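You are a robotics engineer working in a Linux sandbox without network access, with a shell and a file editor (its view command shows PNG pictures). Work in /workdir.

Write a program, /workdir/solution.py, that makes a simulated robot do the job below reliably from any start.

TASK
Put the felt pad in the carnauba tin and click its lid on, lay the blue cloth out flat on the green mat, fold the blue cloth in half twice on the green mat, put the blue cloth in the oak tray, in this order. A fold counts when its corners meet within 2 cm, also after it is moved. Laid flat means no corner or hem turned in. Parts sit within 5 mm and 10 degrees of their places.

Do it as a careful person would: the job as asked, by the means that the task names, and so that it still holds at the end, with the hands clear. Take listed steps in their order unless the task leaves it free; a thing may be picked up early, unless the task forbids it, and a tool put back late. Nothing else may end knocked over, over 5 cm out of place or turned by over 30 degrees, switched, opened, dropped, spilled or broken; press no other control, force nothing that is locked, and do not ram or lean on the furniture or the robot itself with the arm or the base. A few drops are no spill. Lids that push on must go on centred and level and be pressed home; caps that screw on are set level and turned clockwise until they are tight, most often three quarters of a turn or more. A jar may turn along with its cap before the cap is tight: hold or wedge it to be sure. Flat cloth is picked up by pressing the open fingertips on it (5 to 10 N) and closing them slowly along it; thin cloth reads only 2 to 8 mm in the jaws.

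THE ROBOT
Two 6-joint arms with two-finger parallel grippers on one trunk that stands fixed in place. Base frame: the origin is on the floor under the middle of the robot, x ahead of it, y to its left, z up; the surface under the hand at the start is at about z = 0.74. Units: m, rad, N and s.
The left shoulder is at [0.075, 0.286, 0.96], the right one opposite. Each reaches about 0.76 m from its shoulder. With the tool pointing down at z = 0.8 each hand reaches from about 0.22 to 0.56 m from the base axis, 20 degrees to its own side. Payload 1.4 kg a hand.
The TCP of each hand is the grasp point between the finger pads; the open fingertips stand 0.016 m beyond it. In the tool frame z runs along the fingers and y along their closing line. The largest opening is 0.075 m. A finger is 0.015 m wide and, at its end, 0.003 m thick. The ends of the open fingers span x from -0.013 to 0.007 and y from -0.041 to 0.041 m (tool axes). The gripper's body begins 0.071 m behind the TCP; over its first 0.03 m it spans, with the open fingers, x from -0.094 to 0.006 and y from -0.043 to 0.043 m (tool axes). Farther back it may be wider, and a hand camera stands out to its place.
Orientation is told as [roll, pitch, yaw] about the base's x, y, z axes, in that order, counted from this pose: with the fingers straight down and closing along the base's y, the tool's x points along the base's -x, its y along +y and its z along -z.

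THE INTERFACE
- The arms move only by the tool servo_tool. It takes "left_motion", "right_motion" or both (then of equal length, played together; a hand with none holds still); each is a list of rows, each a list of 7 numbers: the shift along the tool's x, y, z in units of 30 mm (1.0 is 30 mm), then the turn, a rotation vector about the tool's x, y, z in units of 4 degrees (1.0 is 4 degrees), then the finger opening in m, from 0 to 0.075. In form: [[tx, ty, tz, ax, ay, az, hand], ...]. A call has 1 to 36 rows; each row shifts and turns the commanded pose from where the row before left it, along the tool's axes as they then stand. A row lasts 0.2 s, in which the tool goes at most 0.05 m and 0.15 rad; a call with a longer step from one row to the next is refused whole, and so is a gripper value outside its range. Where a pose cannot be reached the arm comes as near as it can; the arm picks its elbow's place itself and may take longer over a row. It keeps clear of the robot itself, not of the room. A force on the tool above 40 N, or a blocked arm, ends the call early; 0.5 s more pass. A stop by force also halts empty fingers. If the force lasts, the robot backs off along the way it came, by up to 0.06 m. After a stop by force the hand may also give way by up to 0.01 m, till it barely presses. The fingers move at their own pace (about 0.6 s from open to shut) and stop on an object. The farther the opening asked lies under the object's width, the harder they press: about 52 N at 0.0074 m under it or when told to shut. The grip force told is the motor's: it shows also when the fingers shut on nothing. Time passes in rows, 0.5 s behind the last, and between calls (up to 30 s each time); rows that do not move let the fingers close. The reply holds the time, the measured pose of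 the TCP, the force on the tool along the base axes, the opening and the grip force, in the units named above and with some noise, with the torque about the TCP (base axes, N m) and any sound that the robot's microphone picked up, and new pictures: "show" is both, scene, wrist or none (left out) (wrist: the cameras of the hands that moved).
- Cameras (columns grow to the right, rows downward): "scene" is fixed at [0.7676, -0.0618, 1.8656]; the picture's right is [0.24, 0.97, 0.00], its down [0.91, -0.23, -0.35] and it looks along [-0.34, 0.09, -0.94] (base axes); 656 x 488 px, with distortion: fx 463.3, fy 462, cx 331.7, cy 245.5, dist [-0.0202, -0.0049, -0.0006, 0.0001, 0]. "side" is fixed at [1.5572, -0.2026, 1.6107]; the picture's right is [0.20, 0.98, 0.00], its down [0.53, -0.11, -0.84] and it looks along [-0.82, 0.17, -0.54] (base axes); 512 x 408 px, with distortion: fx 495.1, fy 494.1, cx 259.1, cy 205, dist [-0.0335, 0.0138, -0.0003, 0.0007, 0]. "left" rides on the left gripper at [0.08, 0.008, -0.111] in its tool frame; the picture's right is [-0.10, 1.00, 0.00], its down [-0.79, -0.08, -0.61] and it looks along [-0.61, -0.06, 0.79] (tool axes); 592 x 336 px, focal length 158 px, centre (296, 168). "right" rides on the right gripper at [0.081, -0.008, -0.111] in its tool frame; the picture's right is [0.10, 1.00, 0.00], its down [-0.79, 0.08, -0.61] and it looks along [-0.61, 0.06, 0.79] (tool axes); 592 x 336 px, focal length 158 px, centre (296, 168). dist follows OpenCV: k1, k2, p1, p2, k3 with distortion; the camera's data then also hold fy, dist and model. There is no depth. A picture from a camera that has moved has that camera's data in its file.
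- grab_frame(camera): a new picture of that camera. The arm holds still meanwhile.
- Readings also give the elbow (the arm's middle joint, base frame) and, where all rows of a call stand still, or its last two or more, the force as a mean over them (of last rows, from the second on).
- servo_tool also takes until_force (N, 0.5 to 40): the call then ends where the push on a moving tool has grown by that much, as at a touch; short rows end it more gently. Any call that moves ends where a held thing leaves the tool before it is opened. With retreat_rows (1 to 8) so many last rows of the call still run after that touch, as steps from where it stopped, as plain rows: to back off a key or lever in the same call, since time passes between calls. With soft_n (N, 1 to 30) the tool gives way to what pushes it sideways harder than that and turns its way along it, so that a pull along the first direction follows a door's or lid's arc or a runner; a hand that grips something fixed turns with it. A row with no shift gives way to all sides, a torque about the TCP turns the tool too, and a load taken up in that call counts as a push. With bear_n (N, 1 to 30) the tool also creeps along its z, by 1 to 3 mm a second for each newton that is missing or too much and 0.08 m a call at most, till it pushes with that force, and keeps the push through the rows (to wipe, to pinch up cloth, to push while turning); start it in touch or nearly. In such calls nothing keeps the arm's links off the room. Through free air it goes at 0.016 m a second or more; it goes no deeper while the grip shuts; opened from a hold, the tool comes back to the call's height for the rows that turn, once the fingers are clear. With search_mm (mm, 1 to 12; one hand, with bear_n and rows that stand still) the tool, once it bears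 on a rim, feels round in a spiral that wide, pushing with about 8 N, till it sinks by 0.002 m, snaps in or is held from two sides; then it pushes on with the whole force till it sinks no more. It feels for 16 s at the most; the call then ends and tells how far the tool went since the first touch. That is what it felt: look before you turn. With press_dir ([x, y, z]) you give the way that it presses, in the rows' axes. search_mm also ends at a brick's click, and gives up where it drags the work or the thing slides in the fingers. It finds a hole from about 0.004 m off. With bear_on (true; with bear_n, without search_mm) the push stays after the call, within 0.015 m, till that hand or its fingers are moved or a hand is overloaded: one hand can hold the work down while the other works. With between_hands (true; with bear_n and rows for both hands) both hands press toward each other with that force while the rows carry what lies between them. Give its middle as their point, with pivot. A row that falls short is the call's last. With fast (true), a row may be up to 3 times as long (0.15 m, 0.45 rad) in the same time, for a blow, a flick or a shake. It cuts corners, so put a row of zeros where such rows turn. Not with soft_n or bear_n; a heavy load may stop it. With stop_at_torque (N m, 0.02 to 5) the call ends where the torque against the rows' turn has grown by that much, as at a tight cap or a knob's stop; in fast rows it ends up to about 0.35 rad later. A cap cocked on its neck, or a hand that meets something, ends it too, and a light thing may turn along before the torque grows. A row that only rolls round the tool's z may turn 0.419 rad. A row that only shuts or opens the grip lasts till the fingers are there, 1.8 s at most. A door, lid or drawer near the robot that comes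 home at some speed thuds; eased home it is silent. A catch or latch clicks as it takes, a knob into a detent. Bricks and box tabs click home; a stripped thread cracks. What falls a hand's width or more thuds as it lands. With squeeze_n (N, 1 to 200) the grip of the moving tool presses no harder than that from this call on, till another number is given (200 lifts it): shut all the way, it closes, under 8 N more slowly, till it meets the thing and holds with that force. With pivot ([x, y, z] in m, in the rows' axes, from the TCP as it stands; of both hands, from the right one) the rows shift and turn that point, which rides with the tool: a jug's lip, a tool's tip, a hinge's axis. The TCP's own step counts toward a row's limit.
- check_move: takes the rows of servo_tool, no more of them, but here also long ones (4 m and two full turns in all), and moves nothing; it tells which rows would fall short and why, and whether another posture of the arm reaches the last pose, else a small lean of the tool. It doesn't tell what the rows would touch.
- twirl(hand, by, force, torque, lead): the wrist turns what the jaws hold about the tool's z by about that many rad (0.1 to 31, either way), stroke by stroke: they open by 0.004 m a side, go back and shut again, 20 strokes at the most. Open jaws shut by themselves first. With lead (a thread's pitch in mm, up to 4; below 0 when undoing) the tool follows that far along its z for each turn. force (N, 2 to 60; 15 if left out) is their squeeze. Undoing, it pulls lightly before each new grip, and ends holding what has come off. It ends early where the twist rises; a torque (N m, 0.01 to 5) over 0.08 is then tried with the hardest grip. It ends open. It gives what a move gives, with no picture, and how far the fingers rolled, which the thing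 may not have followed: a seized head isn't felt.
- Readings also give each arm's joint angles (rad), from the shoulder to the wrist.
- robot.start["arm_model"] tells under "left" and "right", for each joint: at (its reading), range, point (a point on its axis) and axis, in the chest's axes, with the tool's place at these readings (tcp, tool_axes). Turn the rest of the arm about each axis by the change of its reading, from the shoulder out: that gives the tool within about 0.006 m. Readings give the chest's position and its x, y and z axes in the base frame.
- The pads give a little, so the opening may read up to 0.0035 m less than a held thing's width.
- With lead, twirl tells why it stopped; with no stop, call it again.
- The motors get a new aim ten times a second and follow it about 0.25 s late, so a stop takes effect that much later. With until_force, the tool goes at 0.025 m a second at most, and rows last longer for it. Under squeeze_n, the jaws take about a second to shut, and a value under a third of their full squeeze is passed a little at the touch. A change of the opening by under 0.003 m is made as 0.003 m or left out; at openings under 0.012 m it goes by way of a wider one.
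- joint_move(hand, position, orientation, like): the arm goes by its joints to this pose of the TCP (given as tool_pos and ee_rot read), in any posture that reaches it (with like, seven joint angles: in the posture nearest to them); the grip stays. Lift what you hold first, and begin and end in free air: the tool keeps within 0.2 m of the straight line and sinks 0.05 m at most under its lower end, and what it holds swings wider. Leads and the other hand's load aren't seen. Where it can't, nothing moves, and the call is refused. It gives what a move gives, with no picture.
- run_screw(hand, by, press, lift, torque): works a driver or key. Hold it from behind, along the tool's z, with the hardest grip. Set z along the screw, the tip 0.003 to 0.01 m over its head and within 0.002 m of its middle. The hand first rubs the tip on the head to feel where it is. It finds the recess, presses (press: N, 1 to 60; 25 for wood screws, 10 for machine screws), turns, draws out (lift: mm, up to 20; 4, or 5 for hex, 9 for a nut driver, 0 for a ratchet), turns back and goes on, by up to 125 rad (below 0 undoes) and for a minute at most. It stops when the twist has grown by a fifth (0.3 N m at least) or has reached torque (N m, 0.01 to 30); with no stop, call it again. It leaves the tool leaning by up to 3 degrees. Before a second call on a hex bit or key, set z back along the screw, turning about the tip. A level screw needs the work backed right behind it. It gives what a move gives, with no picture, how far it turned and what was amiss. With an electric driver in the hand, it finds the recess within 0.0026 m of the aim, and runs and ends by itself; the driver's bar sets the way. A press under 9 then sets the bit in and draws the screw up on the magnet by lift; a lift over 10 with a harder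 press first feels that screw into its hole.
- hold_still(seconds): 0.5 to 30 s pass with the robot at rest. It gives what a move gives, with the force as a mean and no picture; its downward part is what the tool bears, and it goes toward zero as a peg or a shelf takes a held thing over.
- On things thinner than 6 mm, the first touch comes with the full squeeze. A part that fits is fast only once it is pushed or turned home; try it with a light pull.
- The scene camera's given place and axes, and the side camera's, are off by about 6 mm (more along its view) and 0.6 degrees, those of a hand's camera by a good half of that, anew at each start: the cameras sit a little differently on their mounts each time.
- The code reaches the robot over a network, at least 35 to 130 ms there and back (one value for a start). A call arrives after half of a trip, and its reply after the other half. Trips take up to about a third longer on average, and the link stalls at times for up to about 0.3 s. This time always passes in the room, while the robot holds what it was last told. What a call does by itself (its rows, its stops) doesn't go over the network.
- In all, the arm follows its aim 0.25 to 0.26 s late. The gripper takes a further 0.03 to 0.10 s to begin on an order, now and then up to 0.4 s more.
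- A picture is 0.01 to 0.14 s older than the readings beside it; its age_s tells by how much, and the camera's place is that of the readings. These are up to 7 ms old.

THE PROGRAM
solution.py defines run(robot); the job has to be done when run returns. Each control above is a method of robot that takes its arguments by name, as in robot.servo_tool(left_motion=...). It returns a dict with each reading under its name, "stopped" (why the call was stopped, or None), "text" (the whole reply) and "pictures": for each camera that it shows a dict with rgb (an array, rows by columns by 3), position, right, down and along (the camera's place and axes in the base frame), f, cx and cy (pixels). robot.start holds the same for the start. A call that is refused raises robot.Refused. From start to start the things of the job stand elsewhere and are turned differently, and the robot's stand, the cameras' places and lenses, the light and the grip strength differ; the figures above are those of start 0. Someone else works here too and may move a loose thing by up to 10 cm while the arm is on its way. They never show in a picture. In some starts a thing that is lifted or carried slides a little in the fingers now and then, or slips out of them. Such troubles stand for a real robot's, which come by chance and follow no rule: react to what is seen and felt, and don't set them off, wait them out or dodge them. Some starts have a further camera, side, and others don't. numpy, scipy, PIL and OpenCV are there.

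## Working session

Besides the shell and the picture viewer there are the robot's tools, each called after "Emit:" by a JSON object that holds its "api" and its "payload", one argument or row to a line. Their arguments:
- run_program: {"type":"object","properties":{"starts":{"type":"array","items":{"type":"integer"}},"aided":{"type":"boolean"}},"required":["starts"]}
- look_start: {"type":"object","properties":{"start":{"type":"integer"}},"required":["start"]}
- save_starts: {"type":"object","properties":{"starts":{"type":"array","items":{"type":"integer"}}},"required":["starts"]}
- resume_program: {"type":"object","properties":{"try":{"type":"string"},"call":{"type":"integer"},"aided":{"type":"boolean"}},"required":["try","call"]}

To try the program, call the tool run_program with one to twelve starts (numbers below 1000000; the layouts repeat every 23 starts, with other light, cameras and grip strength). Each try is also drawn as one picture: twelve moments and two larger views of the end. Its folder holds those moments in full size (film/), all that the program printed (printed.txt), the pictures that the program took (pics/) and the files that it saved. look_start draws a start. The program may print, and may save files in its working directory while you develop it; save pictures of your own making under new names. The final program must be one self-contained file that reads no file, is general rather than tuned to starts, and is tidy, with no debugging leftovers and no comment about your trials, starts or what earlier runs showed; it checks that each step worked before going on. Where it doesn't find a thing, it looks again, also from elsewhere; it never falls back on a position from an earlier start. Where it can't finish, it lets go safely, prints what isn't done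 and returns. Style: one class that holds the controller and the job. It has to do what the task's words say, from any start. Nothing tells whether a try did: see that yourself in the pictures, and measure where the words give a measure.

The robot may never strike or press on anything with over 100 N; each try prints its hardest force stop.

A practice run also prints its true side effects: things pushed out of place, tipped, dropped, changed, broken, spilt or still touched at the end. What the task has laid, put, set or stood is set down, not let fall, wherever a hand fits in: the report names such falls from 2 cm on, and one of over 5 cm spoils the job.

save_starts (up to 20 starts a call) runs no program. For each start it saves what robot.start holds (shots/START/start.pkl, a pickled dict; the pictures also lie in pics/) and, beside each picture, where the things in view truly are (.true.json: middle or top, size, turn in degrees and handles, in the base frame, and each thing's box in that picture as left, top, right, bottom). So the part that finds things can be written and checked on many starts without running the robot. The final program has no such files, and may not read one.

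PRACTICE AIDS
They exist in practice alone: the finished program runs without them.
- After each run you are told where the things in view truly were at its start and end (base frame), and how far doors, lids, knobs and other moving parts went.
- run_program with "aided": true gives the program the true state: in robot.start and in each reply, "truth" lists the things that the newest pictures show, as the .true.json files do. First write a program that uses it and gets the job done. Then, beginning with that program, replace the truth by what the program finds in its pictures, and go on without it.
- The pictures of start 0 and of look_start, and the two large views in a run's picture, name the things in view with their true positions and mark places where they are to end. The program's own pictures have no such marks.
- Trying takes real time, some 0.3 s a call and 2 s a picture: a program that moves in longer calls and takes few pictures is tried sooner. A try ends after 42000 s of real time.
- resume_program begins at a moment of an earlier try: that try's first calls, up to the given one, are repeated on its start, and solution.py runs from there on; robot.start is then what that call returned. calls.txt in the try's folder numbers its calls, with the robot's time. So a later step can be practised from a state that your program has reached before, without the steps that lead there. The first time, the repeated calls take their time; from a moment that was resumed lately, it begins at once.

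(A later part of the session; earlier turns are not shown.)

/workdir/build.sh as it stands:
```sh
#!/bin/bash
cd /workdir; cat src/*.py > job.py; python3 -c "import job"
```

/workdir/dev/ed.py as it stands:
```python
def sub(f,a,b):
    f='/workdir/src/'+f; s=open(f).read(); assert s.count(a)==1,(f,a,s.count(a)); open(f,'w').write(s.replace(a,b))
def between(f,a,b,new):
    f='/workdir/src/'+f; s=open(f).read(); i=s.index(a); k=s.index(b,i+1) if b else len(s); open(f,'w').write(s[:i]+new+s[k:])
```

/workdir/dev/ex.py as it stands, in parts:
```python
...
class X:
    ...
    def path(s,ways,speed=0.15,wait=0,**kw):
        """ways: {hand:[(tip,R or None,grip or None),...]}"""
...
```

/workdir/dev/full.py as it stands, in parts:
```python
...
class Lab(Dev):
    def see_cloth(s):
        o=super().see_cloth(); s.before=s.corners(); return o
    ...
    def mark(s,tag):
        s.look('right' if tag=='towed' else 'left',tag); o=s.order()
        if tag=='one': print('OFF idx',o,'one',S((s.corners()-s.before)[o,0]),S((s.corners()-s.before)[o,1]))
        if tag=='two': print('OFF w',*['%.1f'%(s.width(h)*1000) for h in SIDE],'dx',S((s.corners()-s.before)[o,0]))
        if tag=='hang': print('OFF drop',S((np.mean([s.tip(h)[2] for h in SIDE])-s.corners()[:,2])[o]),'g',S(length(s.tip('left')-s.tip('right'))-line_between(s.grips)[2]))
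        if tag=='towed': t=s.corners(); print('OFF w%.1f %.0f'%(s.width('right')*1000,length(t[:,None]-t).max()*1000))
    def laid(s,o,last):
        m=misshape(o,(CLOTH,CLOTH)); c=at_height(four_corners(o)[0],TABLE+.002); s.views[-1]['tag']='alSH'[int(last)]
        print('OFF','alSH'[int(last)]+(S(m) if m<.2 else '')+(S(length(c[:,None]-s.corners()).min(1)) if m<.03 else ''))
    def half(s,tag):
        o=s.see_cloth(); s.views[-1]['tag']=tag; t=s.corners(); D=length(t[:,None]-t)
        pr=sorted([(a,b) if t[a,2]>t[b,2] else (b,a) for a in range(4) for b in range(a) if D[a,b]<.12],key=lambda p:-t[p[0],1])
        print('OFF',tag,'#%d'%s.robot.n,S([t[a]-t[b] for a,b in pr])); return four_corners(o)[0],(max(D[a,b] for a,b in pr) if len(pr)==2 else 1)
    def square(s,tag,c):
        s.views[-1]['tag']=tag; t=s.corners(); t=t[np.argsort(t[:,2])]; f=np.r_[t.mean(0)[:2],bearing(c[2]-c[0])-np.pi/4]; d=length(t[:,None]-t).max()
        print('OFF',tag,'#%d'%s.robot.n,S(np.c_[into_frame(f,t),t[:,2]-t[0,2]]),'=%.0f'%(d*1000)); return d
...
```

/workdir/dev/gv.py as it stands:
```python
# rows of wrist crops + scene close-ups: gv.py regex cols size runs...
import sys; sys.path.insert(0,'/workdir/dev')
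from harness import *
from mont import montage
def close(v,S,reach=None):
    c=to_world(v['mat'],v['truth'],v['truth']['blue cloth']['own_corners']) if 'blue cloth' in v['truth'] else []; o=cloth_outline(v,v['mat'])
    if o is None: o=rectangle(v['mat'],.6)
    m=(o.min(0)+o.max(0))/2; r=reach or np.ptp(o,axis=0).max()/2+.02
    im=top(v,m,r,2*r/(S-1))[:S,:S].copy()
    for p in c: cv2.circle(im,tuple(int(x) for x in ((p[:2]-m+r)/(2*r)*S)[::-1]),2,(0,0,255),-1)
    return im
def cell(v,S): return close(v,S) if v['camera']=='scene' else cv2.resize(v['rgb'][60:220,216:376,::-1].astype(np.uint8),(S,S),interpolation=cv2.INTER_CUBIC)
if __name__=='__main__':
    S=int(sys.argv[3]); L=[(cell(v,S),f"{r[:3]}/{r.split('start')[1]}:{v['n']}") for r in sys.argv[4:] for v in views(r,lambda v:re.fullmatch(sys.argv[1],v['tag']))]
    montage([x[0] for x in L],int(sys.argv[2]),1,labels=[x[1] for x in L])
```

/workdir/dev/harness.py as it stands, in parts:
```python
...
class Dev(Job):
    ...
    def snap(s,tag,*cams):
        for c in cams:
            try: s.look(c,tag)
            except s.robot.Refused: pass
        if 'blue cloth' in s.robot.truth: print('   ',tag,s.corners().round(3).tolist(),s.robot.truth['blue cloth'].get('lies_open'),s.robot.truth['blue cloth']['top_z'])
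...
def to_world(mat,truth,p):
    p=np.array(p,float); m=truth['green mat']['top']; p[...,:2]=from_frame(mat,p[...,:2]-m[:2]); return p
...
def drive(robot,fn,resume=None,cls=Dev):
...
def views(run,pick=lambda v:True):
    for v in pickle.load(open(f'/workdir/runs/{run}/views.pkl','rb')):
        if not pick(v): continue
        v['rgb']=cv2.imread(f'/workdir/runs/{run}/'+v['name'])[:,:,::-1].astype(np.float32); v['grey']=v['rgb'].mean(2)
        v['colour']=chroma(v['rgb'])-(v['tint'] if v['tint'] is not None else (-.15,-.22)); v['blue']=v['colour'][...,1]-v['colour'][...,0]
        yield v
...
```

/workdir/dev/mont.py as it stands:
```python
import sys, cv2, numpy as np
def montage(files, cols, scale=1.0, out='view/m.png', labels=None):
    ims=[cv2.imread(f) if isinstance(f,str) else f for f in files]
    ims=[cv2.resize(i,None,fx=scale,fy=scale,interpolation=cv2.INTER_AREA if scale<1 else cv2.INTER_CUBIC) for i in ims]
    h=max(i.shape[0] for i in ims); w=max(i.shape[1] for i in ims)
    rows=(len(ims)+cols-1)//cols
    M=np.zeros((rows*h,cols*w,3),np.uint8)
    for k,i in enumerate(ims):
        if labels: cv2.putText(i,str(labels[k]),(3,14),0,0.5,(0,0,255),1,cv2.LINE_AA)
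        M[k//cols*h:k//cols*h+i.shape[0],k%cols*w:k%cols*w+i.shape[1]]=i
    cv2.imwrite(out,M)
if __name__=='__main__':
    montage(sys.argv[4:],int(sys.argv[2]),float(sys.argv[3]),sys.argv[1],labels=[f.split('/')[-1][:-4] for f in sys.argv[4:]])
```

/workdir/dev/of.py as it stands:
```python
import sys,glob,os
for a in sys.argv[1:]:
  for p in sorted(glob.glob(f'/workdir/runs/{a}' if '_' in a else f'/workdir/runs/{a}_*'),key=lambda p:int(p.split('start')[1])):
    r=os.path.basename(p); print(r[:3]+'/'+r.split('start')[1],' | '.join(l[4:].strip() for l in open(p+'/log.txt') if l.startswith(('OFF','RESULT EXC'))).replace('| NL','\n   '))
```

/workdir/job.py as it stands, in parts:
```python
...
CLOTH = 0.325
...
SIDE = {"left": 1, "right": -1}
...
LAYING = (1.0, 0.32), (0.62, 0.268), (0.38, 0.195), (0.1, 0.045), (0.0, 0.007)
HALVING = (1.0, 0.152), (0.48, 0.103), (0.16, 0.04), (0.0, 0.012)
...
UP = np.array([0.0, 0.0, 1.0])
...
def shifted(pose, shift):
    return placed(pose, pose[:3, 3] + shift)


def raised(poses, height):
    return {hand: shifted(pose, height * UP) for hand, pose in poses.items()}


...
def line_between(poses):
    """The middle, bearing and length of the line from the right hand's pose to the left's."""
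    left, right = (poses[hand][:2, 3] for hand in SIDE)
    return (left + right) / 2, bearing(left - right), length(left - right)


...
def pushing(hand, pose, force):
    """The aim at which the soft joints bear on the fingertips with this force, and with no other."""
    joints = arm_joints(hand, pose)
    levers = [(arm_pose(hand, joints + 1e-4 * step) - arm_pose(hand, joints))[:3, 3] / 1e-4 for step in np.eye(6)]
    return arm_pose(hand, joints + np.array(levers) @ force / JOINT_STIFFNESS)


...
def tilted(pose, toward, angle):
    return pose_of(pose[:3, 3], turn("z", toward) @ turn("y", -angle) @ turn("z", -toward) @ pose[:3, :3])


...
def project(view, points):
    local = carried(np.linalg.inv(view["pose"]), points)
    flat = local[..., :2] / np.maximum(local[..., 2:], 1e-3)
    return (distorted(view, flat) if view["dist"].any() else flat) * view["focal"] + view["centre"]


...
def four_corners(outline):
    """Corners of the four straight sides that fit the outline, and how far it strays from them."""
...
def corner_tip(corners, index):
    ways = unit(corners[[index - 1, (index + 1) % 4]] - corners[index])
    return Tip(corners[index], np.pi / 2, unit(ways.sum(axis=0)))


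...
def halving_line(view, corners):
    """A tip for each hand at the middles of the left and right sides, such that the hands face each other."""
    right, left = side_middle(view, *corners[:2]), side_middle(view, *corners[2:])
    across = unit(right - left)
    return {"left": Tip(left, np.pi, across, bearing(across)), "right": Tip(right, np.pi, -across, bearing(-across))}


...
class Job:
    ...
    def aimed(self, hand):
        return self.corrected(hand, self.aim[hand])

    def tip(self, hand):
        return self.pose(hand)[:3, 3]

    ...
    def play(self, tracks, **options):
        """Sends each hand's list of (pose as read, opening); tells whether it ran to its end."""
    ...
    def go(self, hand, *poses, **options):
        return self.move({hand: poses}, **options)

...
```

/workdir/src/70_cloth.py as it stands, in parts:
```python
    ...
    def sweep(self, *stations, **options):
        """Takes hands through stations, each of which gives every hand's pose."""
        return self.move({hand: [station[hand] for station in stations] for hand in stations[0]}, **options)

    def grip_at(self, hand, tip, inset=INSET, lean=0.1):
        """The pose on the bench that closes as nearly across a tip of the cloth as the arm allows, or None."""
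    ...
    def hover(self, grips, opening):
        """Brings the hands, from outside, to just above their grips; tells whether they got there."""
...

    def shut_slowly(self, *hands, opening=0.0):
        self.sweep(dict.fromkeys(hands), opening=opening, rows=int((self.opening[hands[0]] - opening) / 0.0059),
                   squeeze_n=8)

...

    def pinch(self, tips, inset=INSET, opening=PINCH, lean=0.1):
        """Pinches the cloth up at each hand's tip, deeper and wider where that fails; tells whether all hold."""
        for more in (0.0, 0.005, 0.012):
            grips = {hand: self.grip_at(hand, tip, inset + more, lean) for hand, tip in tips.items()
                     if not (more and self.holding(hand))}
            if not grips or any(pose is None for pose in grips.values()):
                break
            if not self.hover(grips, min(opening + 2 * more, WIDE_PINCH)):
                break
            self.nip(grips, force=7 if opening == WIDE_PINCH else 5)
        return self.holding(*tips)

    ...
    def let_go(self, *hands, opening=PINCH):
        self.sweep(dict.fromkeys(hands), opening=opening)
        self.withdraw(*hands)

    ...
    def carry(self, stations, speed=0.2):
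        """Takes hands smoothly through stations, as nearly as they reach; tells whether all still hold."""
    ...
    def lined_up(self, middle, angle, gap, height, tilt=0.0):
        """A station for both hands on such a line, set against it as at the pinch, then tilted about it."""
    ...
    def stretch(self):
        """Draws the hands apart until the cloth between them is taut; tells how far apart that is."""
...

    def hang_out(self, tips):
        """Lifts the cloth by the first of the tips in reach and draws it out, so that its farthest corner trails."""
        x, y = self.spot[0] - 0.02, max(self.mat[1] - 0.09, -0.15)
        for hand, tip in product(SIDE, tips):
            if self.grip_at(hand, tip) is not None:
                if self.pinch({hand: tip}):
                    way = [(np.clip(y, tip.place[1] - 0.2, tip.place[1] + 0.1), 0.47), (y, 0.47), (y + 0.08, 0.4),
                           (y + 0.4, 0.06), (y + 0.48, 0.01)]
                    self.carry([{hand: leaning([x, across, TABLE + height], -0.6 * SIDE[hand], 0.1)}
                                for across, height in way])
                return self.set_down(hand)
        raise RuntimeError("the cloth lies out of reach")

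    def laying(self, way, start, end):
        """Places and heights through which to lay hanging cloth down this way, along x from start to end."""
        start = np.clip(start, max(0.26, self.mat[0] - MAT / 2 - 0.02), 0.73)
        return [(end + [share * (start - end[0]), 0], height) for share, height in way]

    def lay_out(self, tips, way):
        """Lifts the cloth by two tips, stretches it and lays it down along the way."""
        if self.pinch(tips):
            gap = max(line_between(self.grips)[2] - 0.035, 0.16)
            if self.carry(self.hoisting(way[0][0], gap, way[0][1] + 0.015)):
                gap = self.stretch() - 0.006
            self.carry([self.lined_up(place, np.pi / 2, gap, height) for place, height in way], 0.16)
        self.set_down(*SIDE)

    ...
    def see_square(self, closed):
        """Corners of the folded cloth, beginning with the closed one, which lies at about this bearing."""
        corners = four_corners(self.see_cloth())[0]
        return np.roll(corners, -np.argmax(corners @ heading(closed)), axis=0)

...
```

```bash
cd /workdir; python3 dev/of.py 072; grep sweep runs/072_start12/log.txt | cut -c1-150; python3 dev/gv.py '.*' 5 250 072_start12
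```

```text
072/12 19 | 12 | 8
#202 t440+1.8 sweep l[0.515 0.091 0.743] F[-1  0  1] w0.6 g0 r[ 0.411 -0.051  0.742] F[ 1  1 13] w0.6 g0 
#203 t444+3.9 sweep l[0.511 0.087 0.743] F[-2 -3  4] w0.3 g0 r[ 0.358 -0.114  0.74 ] F[ 7  9 16] w0.4 g0 
#205 t446+1.6 sweep l[0.509 0.088 0.776] F[0 1 0] w0.6 g0 r[ 0.354 -0.116  0.777] F[-1  0  0] w0.6 g0 
#211 t464+1.9 sweep l[ 0.456 -0.016  0.743] F[ 2 -2  3] w0.0 g0 r[ 0.355 -0.158  0.743] F[ 0  0 12] w0.0 g12 
#212 t468+3.8 sweep l[ 0.456 -0.016  0.742] F[-2 -3  4] w0.0 g0 r[ 0.299 -0.216  0.742] F[ 4  6 20] w0.0 g12 
#214 t469+1.4 sweep l[ 0.454 -0.014  0.776] F[0 0 0] w0.0 g0 r[ 0.297 -0.217  0.78 ] F[ 0 -1  0] w0.0 g12 
#220 t488+1.9 sweep l[ 0.42  -0.09   0.744] F[ 1 -1  5] w0.0 g0 r[ 0.32  -0.233  0.744] F[ 1  0 11] w0.0 g0 
#221 t491+3.8 sweep l[ 0.42  -0.09   0.744] F[-2 -3  6] w0.0 g0 r[ 0.28  -0.274  0.743] F[ 7  9 14] w0.1 g0 
#223 t493+1.5 sweep l[ 0.419 -0.088  0.777] F[-2  2  0] w0.0 g0 r[ 0.28  -0.274  0.781] F[ 1  0 -1] w0.0 g0 
```

View /workdir/view/m.png

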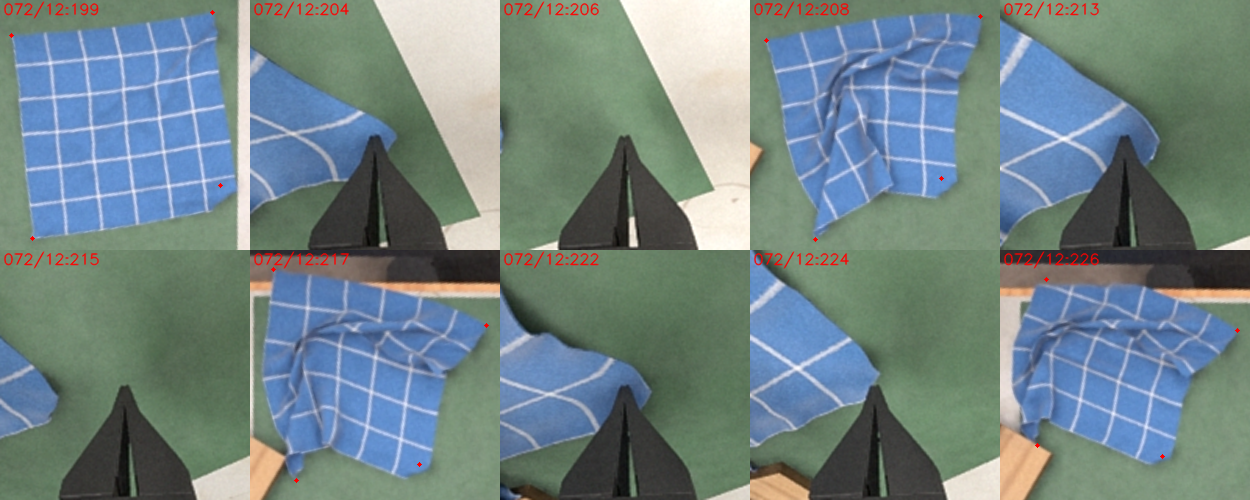

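```bash
cd /workdir; python3 - <<'E'
import sys; sys.path.insert(0,'dev')
from gv import *
L=[]
for r,a in (('7',295),('1',244),('5',238),('21',294),('11',215)):
    vs=list(views('069_start'+r,lambda v:v['camera']=='scene' and v['n']>a+1 and v['n']<a+150))[:9]
    L+=[(close(v,170,.22),f"{r}:{v['n']}{v['tag']}") for v in vs]
montage([x[0] for x in L],9,1,labels=[x[1] for x in L])
E
grep -B1 "sweep" runs/069_start12/log.txt | sed -n '95,125p' | cut -c1-130
```

```text
#179 t378+6.1 sweep l[0.639 0.138 0.749] F[-6  1  0] w1.9 g31 r[ 0.641 -0.137  0.753] F[-2  0  0] w2.7 g8 
#180 t379+1.0 sweep l[0.641 0.138 0.751] F[-2  0  0] w37.9 g0 r[ 0.646 -0.135  0.757] F[0 0 1] w37.6 g0 
#181 t380+1.3 sweep l[0.629 0.14  0.792] F[ 3 -1 -1] w37.9 g0 r[ 0.625 -0.132  0.788] F[ 4  1 -1] w37.6 g0 
--
#185 t392+6.7 hover l[0.421 0.163 0.793] F[1 1 1] w38.5 g0 r[ 0.359 -0.107  0.791] F[0 0 0] w39.0 g0 
#186 t392+0.8 sweep l[0.419 0.163 0.761] F[0 0 0] w38.5 g0 r[ 0.358 -0.106  0.76 ] F[-1 -1  1] w39.0 g0 
#187 t394+1.6 settle l[0.42  0.164 0.756] F[1 0 0] w38.5 g0 r[ 0.359 -0.107  0.757] F[0 0 1] w39.0 g0 
#188 t396+1.9 sweep l[0.42  0.163 0.744] F[0 0 9] w37.5 g0 r[ 0.36  -0.108  0.741] F[-2 -1  6] w36.0 g0 
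#189 t405+8.9 sweep l[0.418 0.161 0.744] F[-1 -1  7] w2.9 g8 r[ 0.361 -0.107  0.742] F[0 0 7] w1.8 g31 
#190 t406+1.4 sweep l[0.417 0.162 0.756] F[ 1 -1 -1] w2.7 g7 r[ 0.358 -0.107  0.755] F[1 1 0] w1.6 g30 
#191 t411+5.2 sweep l[0.727 0.049 1.073] F[-3  1  0] w2.7 g7 r[ 0.729 -0.189  1.073] F[-3 -1 -1] w1.6 g31 
#192 t412+1.1 sweep l[0.729 0.064 1.063] F[2 0 0] w2.7 g7 r[ 0.73  -0.204  1.068] F[2 1 0] w1.6 g31 
#193 t413+1.0 sweep l[0.729 0.074 1.066] F[ 1 -2  0] w2.7 g7 r[ 0.729 -0.212  1.068] F[1 1 1] w1.6 g31 
#194 t421+7.7 sweep l[0.295 0.07  0.748] F[ 0  0 -1] w2.7 g7 r[ 0.296 -0.208  0.748] F[0 1 0] w1.6 g30 
#195 t422+1.0 sweep l[0.294 0.071 0.747] F[1 1 0] w37.6 g0 r[ 0.296 -0.209  0.748] F[0 1 0] w37.6 g0 
#196 t423+1.3 sweep l[0.29  0.074 0.794] F[ 0  0 -1] w37.6 g0 r[ 0.29  -0.212  0.793] F[0 0 0] w37.6 g0 
--
#200 t436+8.8 hover l[0.52  0.097 0.795] F[1 0 0] w39.1 g0 r[ 0.579 -0.185  0.794] F[-2  0  0] w39.1 g0 
#201 t437+0.9 sweep l[0.519 0.096 0.761] F[4 0 0] w39.1 g0 r[ 0.579 -0.186  0.762] F[0 0 1] w39.1 g0 
--
#203 t439+1.0 settle l[0.518 0.097 0.757] F[-1  0  0] w39.1 g0 
#204 t441+2.0 sweep l[0.518 0.096 0.742] F[-1  1  5] w38.1 g0 r[ 0.579 -0.186  0.747] F[1 0 5] w38.1 g0 
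#205 t445+3.8 sweep l[0.524 0.092 0.744] F[ 1 -1  0] w10.9 g0 r[ 0.583 -0.185  0.748] F[1 0 1] w11.5 g0 stopped in row 4 (left han
--
#207 t447+0.9 aim_here r[ 0.583 -0.184  0.749] F[3 1 0] w11.5 g0 
#208 t448+1.4 sweep l[0.518 0.096 0.754] F[0 0 0] w1.8 g28 r[ 0.576 -0.186  0.756] F[-4 -1  0] w2.2 g23 
#209 t453+4.5 sweep l[0.261 0.127 1.075] F[1 0 0] w1.8 g28 r[ 0.261 -0.126  1.075] F[1 0 0] w2.2 g23 
#210 t454+1.1 sweep l[0.261 0.141 1.076] F[ 1 -1  0] w1.8 g28 r[ 0.26  -0.142  1.075] F[-1  1  1] w2.2 g23 
#211 t455+1.1 sweep l[0.261 0.148 1.076] F[-1 -3  1] w1.8 g28 r[ 0.262 -0.148  1.077] F[1 2 0] w2.2 g23 
#212 t461+6.0 sweep l[0.639 0.144 0.75 ] F[-2  1  1] w1.8 g28 r[ 0.64  -0.142  0.751] F[-2  0  0] w2.2 g22 
#213 t462+1.1 sweep l[0.639 0.143 0.749] F[-3  2  1] w37.8 g0 r[ 0.647 -0.14   0.757] F[-1 -1  0] w38.2 g0 
```

View /workdir/view/m.png

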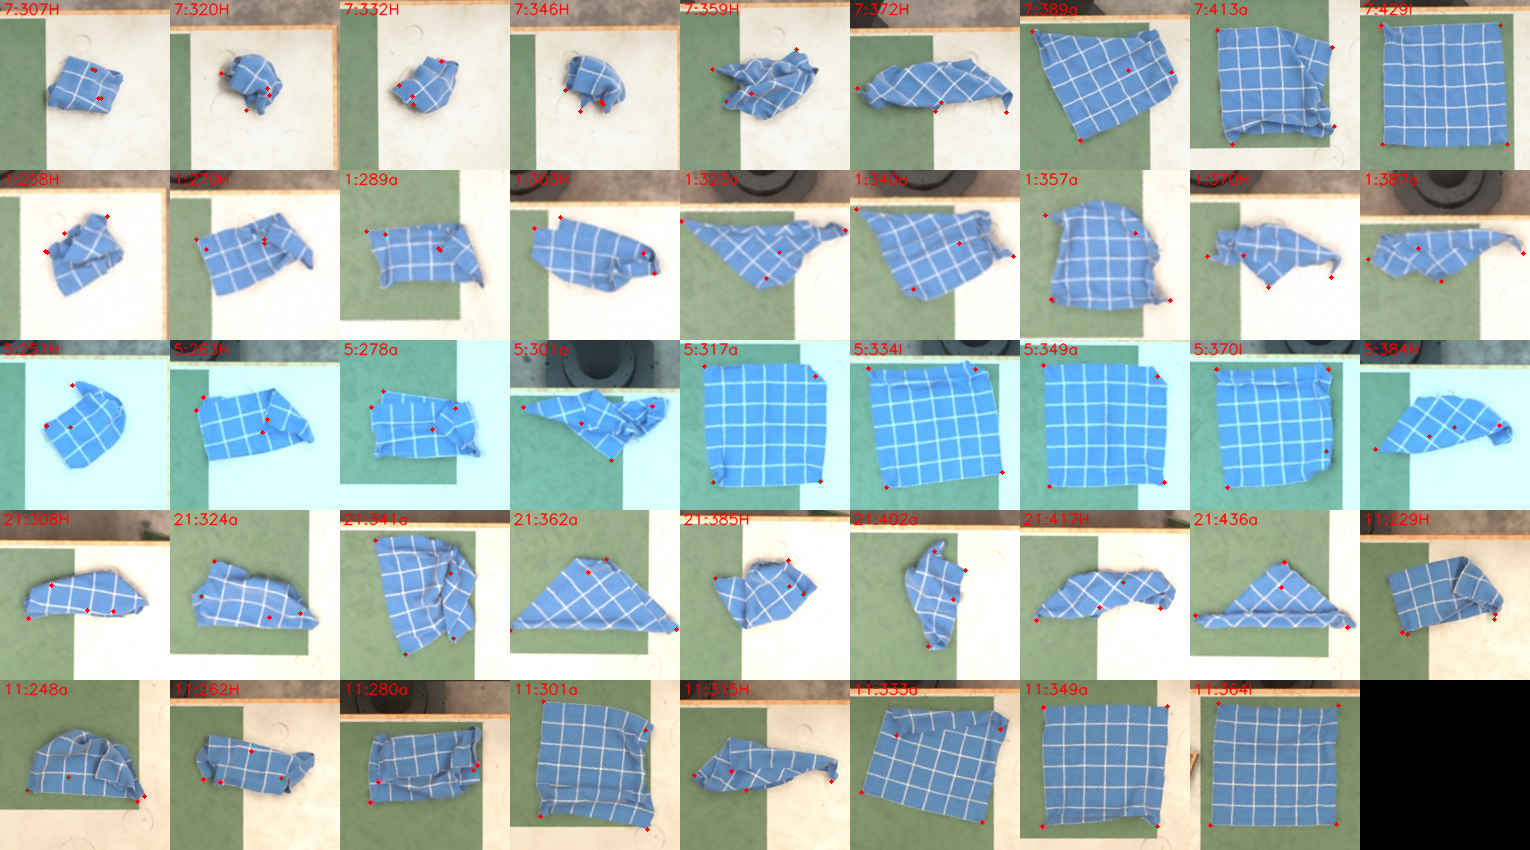

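```bash
cd /workdir; grep -ho "stopped in row [0-9]* .*" runs/069*/log.txt | sed 's/[0-9.]\+//g' | cut -c1-90 | sort | uniq -c | sort -rn | head -5; cd dev; python3 - <<'E'
from ed import *
f='70_cloth.py'
between(f,'    def shut_slowly','    def pinch','''    def shut_slowly(self, *hands, opening=0.008):
        rows = int((self.opening[hands[0]] - opening) / 0.0059)
        self.sweep(dict.fromkeys(hands), opening=opening, rows=rows, squeeze_n=200)

    def nip(self, grips, lift=0.02, force=5):
        """Presses the open fingers on the cloth, closes them along it and lifts the tuck.

        They shut only until they just hold, since a crushed tuck does not fall open again.
        """
        self.sweep(grips, {hand: pushing(hand, pose, -force * UP) for hand, pose in grips.items()}, rows=2)
        self.shut_slowly(*grips)
        self.sweep(raised(grips, 0.002))
        for opening in (0.0046, 0.0032, 0.0024):
            loose = [hand for hand in grips if self.reading[hand + "_grasp_force"] < 3]
            if loose:
                self.sweep(dict.fromkeys(loose), opening=opening)
        self.sweep(raised(grips, lift), rows=2)

''')
sub(f,'''                gap = self.stretch() - 0.006
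''','''                gap = self.stretch() - 0.012
                self.shake(*SIDE)
''')
sub(f,'''    def hang_out(''','''    def shake(self, *hands):
        """Flaps the hanging cloth to and fro, and lets it come to rest."""
        self.play({hand: [(shifted(self.aim[hand], [step * np.sign(0.5 - self.tip(hand)[0]), 0, 0]), self.opening[hand])
                          for step in [self.flap, 0] * 5 + [0] * 10] for hand in hands}, fast=True)

    flap = 0.08

    def hang_out(''')
E
cd ..; ./build.sh; sed -i '/def shake(s/,$d' dev/full.py
cat > solution.py <<'E'
import sys; sys.path.insert(0,'/workdir/dev')
from full import *
class L2(Lab):
    def shake(s,*h):
        s.snap('a','side'); s.play({hand: [(shifted(s.aim[hand], [step * np.sign(0.5 - s.tip(hand)[0]), 0, 0]), s.opening[hand]) for step in [s.flap, 0] * 5] for hand in h}, fast=True)
        for i in range(2): s.snap('b','side')
        s.robot.hold_still(seconds=2); s.snap('c','side'); s.snap('c','side')
def exp(j):
    o=j.see_cloth()
    for j.flap in (.08,.14):
        c=four_corners(o)[0]; j.lay_out({'left':corner_tip(c,3),'right':corner_tip(c,0)},j.laying(LAYING,1,j.spot-[.147,0])); o=j.see_cloth(); j.laid(o,1)
def run(robot): drive(robot,exp,resume=('069_start12',198),cls=L2)
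E
```

```text
     54 stopped in row  (left hand): the held thing left the tool; the commanded p
     18 stopped in row  (right hand): the held thing left the tool; the commanded 
      9 stopped in row  (left hand): the held thing left the tool; the commanded 
      3 stopped in row  (right hand): the held thing left the tool; the commanded
```

Emit:
{"api": "resume_program", "payload": {
  "try": "069_start12",
  "call": 198,
  "aided": true
}}

```text
start 12: the program ran to its end; ended at 518 s after 49 calls; force stops 0; side effects: none; picture: runs/073_start12/film.png
truly, at the start (base frame, m): felt pad middle [0.382, -0.345, 0.757], turned 147.0 degrees; carnauba tin lid middle [0.4, -0.197, 0.765], turned 57.0 degrees; blue cloth middle [0.4, 0.231, 0.76], its own corners [[0.376, 0.287, 0.741], [0.306, 0.224, 0.741], [0.427, 0.244, 0.786], [0.46, 0.341, 0.741]], 21% lying open; green mat top [0.42, -0.08, 0.74], turned -90.0 degrees; oak tray top [0.353, -0.352, 0.748], turned 147.0 degrees; oak tray middle [0.376, -0.317, 0.756], turned 147.0 degrees; carnauba wax tin middle [0.48, -0.248, 0.769], turned 147.0 degrees
truly, at the end (base frame, m): carnauba tin lid middle [0.552, -0.367, 0.787], turned 50.0 degrees; blue cloth middle [0.44, -0.054, 0.743], its own corners [[0.597, -0.22, 0.748], [0.569, 0.081, 0.741], [0.278, 0.102, 0.748], [0.283, -0.209, 0.746]], 94% lying open; green mat top [0.42, -0.08, 0.74], turned -90.0 degrees; oak tray top [0.43, -0.477, 0.748], turned 150.0 degrees; oak tray middle [0.451, -0.44, 0.756], turned 150.0 degrees
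 real 293 cpu 2
```

```bash
cd /workdir; cut -c1-150 runs/073_start12/log.txt | grep -v "park\|hover\|settle"; cat > dev/sv.py <<'E'
# crops of side/scene views round the cloth: sv.py camera regex half scale cols runs
import sys; sys.path.insert(0,'/workdir/dev')
from harness import *
from mont import montage
L=[];H=int(sys.argv[3])
for r in sys.argv[6:]:
  for v in views(r,lambda v:v['camera']==sys.argv[1] and re.fullmatch(sys.argv[2],v['tag'])):
    p=to_world(v['mat'],v['truth'],v['truth']['blue cloth']['own_corners']).mean(0); u=project(v,p)
    L.append((cv2.getRectSubPix(v['rgb'][:,:,::-1].astype(np.uint8).copy(),(2*H,2*H),tuple(map(float,u))),f"{r[9:]}:{v['n']}{v['tag']}"))
montage([x[0] for x in L],int(sys.argv[5]),float(sys.argv[4]),labels=[x[1] for x in L])
E
python3 dev/sv.py side '.*' 120 1.1 5 073_start12
```

```text
#201 t435+0.9 sweep l[0.265 0.066 0.761] F[1 0 0] w39.1 g0 r[ 0.297 -0.216  0.761] F[1 0 1] w39.1 g0 
#203 t438+1.9 sweep l[0.266 0.067 0.745] F[0 0 8] w36.2 g0 r[ 0.297 -0.215  0.742] F[1 1 5] w36.3 g0 
#204 t440+1.9 sweep l[0.266 0.066 0.745] F[0 1 9] w8.1 g2 r[ 0.297 -0.215  0.742] F[-1  0  7] w7.8 g1 
#205 t441+0.8 sweep l[0.268 0.066 0.746] F[ 1 -1  1] w7.9 g0 r[ 0.297 -0.215  0.742] F[1 0 1] w7.6 g0 
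#206 t443+1.6 sweep l[0.267 0.065 0.746] F[ 1 -1  2] w5.0 g0 r[ 0.297 -0.214  0.742] F[ 0 -1  1] w5.1 g0 
#207 t444+1.6 sweep l[0.267 0.064 0.746] F[ 1 -1  3] w2.9 g4 r[ 0.297 -0.214  0.742] F[0 0 1] w3.0 g4 
#208 t445+1.0 sweep l[0.267 0.065 0.759] F[ 0  0 -1] w2.9 g4 r[ 0.297 -0.213  0.758] F[ 0  0 -1] w3.0 g4 
#209 t451+5.6 sweep l[0.728 0.054 1.074] F[-4  2 -1] w2.9 g4 r[ 0.728 -0.192  1.073] F[-6 -1 -1] w2.9 g2 
#210 t452+1.2 sweep l[0.731 0.068 1.063] F[ 1 -1  0] w2.9 g4 r[ 0.73  -0.208  1.065] F[-4  0 -2] w2.9 g2 
#211 t453+1.1 sweep l[0.728 0.073 1.067] F[ 3 -3  0] w2.9 g4 r[ 0.729 -0.213  1.068] F[2 2 0] w2.9 g3 
    a [[0.765, -0.213, 0.775], [0.71, 0.07, 0.822], [0.715, 0.07, 1.045], [0.716, -0.224, 1.056]] 0.09 1.082
#213 t456+3.0 shake l[0.725 0.074 1.073] F[-5  1 -3] w2.9 g4 r[ 0.727 -0.212  1.084] F[ 1  1 -1] w2.9 g3 
    b [[0.727, -0.216, 0.79], [0.738, 0.07, 0.827], [0.713, 0.07, 1.052], [0.714, -0.223, 1.072]] 0.13 1.09
    b [[0.757, -0.222, 0.786], [0.741, 0.073, 0.824], [0.713, 0.07, 1.052], [0.714, -0.223, 1.069]] 0.13 1.09
    c [[0.716, -0.219, 0.785], [0.709, 0.075, 0.826], [0.713, 0.07, 1.052], [0.714, -0.223, 1.067]] 0.08 1.09
    c [[0.718, -0.219, 0.784], [0.71, 0.074, 0.826], [0.713, 0.07, 1.052], [0.714, -0.223, 1.067]] 0.09 1.09
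#219 t467+10.9 sweep l[0.295 0.067 0.748] F[1 0 1] w2.9 g4 r[ 0.295 -0.206  0.748] F[0 0 0] w2.9 g3 
#220 t468+1.1 sweep l[0.294 0.067 0.748] F[-1  0  0] w37.9 g0 r[ 0.294 -0.206  0.747] F[0 0 0] w37.9 g0 
#221 t469+1.2 sweep l[0.29  0.071 0.794] F[ 0  0 -1] w37.9 g0 r[ 0.288 -0.209  0.794] F[ 1  0 -1] w37.9 g0 
OFF l14[5,7,39,12]
#225 t479+0.8 sweep l[0.292 0.073 0.762] F[0 0 1] w37.9 g0 r[ 0.295 -0.211  0.762] F[0 0 0] w37.9 g0 
#227 t481+1.4 sweep l[0.292 0.073 0.745] F[ 1 -1  9] w37.8 g0 r[ 0.294 -0.21   0.742] F[1 1 7] w37.9 g0 
#228 t483+1.9 sweep l[0.291 0.071 0.745] F[-1  0  9] w7.3 g2 r[ 0.293 -0.207  0.742] F[-1  1  5] w7.3 g2 
#229 t484+0.8 sweep l[0.292 0.071 0.745] F[-1 -1  2] w7.3 g0 r[ 0.294 -0.208  0.743] F[0 0 2] w7.3 g1 
#230 t486+1.6 sweep l[0.292 0.071 0.746] F[0 0 3] w5.0 g0 r[ 0.294 -0.208  0.743] F[0 0 1] w5.0 g0 
#231 t487+1.6 sweep l[0.292 0.071 0.746] F[-1  0  3] w2.9 g4 r[ 0.294 -0.208  0.743] F[0 2 2] w3.2 g4 
#232 t488+1.0 sweep l[0.291 0.071 0.758] F[ 0 -1 -1] w2.9 g4 r[ 0.293 -0.208  0.758] F[0 0 0] w3.2 g4 
#233 t494+5.4 sweep l[0.728 0.054 1.075] F[-6  3 -2] w2.9 g4 r[ 0.729 -0.191  1.072] F[-4 -2 -1] w3.0 g2 
#234 t495+1.1 sweep l[0.73  0.068 1.064] F[ 2 -1  2] w2.9 g4 r[ 0.731 -0.206  1.068] F[3 1 1] w3.0 g3 
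#235 t496+1.0 sweep l[0.726 0.073 1.067] F[ 4 -3  1] w3.0 g4 r[ 0.73  -0.212  1.068] F[1 2 0] w3.0 g3 
    a [[0.729, -0.213, 0.769], [0.702, 0.076, 0.821], [0.715, 0.075, 1.043], [0.717, -0.223, 1.051]] 0.08 1.082
#237 t500+4.3 shake l[0.726 0.075 1.063] F[-5  0 -2] w2.9 g3 r[ 0.728 -0.212  1.069] F[-5  0 -1] w3.0 g3 
    b [[0.815, -0.219, 0.788], [0.754, 0.071, 0.815], [0.714, 0.077, 1.041], [0.715, -0.222, 1.059]] 0.22 1.08
    b [[0.828, -0.214, 0.791], [0.773, 0.075, 0.82], [0.716, 0.077, 1.046], [0.715, -0.222, 1.057]] 0.28 1.085
    c [[0.724, -0.215, 0.774], [0.705, 0.08, 0.821], [0.716, 0.077, 1.046], [0.715, -0.222, 1.057]] 0.08 1.085
    c [[0.733, -0.215, 0.774], [0.712, 0.079, 0.82], [0.716, 0.077, 1.046], [0.715, -0.222, 1.057]] 0.08 1.085
#243 t511+10.9 sweep l[0.293 0.067 0.748] F[ 1 -1  0] w2.9 g3 r[ 0.295 -0.206  0.747] F[0 1 0] w2.9 g2 
#244 t512+1.1 sweep l[0.293 0.067 0.748] F[0 0 0] w37.9 g0 r[ 0.295 -0.206  0.747] F[0 0 0] w37.9 g0 
#245 t513+1.3 sweep l[0.288 0.071 0.794] F[ 0  0 -1] w37.9 g0 r[ 0.29  -0.209  0.794] F[0 1 0] w37.9 g0 
OFF l14[5,8,40,10]
RESULT None
```

View /workdir/view/m.png

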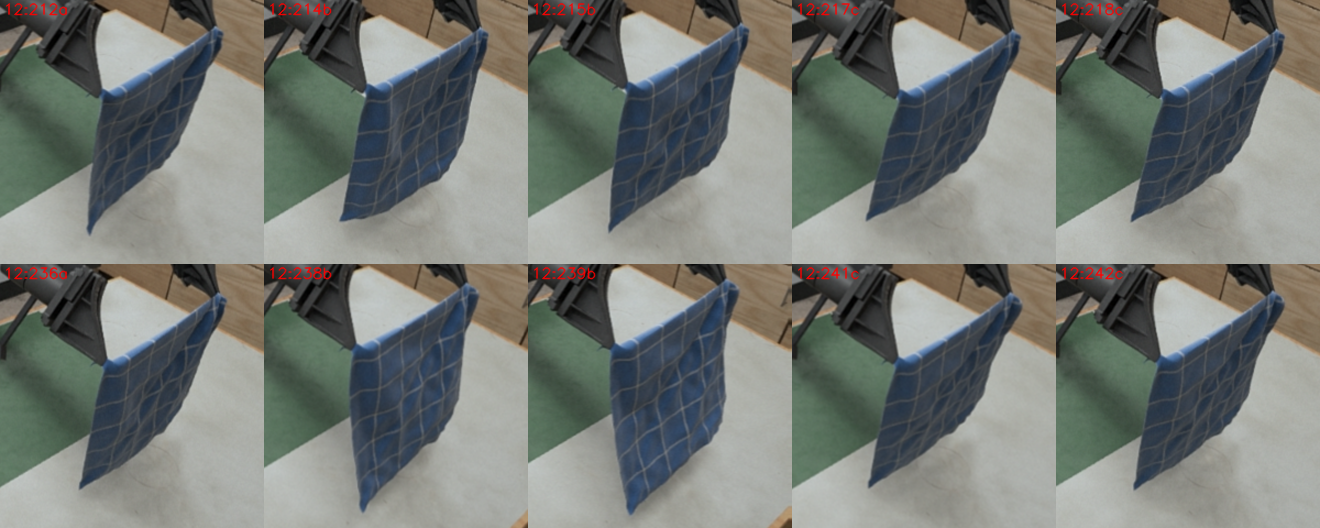

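```bash
cd /workdir; cd dev; python3 - <<'E'
from ed import *
f='70_cloth.py'
sub(f,'''                self.shake(*SIDE)
''','')
between(f,'    def shake(','    def hang_out','')
E
cd ..; ./build.sh; ls shots/{0,1,5,7,11}/pics/*side.png
cat > solution.py <<'E'
import sys; sys.path.insert(0,'/workdir/dev')
from full import *
def exp(j):
    c,d=j.half('sw'); tips=halving_line(j.scene,c); tips['left']=tips['left']._replace(yaw=tips['left'].yaw+np.pi/2)
    g={'left':j.grip_at('left',tips['left'],.008,0.),'right':j.grip_at('right',tips['right'],.014,.45)}
    j.hover(g,.05); j.snap('over','left','right'); j.nip(g,.02,6); j.mark('two'); j.snap('two','right')
    end=np.array([.44,c[:,1].mean()])-[CLOTH/4-.012,0]; way=j.laying(HALVING,end[0]+.27,end); gap=line_between(g)[2]-.012
    def st(p,h,t=0.):
        s=j.lined_up(p,np.pi/2,gap,h,t); s['left']=shifted(tilted(s['left'],-np.pi/2,.6),[0,0,min(.02,h/4)]); return s
    j.carry([st(line_between(g)[0],.18),st(way[0][0],.18)]); j.mark('hang'); j.snap('hang','right','side')
    j.carry([st(p,h*1.1,.7) for p,h in way],.12); j.snap('laid','left')
    j.sweep(dict.fromkeys(SIDE),opening=.014); j.go('left',shifted(j.aimed('left'),[0,.03,.01])); j.let_go(*SIDE,opening=.024); j.snap('free','left')
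    j.square('f2',j.see_square(-2.36))
def run(robot): drive(robot,exp,resume=('069_start11',194),cls=Lab)
E
```

```text
shots/0/pics/000_side.png
shots/1/pics/000_side.png
shots/11/pics/000_side.png
shots/5/pics/000_side.png
shots/7/pics/000_side.png
```

Emit:
{"api": "resume_program", "payload": {
  "try": "069_start11",
  "call": 194,
  "aided": true
}}

```text
start 11: the program ran to its end; ended at 434 s after 31 calls; force stops 0; side effects: none; picture: runs/074_start11/film.png
truly, at the start (base frame, m): felt pad middle [0.442, -0.253, 0.757], turned 67.0 degrees; carnauba tin lid middle [0.59, -0.246, 0.765], turned -23.0 degrees; blue cloth middle [0.518, 0.39, 0.757], its own corners [[0.458, 0.41, 0.741], [0.441, 0.318, 0.75], [0.608, 0.396, 0.741], [0.552, 0.52, 0.745]], 24% lying open; green mat top [0.47, 0.02, 0.74], turned -90.0 degrees; oak tray top [0.429, -0.226, 0.748], turned 67.0 degrees; oak tray middle [0.468, -0.242, 0.756], turned 67.0 degrees; carnauba wax tin middle [0.553, -0.333, 0.769], turned 67.0 degrees
truly, at the end (base frame, m): carnauba tin lid middle [0.59, -0.457, 0.787], turned -32.0 degrees; blue cloth middle [0.429, 0.029, 0.747], its own corners [[0.517, 0.107, 0.741], [0.511, 0.109, 0.743], [0.48, 0.112, 0.741], [0.486, 0.106, 0.744]], 25% lying open; green mat top [0.47, 0.02, 0.74], turned -90.0 degrees; oak tray top [0.463, -0.351, 0.748], turned 68.0 degrees
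 real 182 cpu 2
```

```bash
cd /workdir; python3 dev/of.py 074; grep "reach\|stopped" runs/074*/log.txt | cut -c1-250; python3 dev/gv.py '.*' 5 250 074_start11
```

```text
074/11 sw #195 [[0,3,11],[-5,3,1]] | w 4.7 3.6 dx [0,0,-6,-6] | drop [131,128,93,75] g -13 | f2 #225 [[19,-1,0],[-19,3,0],[12,1,2],[-12,-3,3]] =37
#202 t397+3.9 sweep l[0.438 0.065 0.742] F[ 1 -1  2] w8.7 g0 r[ 0.437 -0.058  0.746] F[0 0 1] w7.8 g1 stopped in row 7 (right hand): the held thing left the tool; the commanded 
#206 t401+1.1 sweep l[0.438 0.067 0.744] F[ 2 -2 -1] w4.7 g24 r[ 0.436 -0.06   0.746] F[-1  0  0] w4.2 g2 stopped in row 1 (left hand): the held thing left the tool; the commanded p
```

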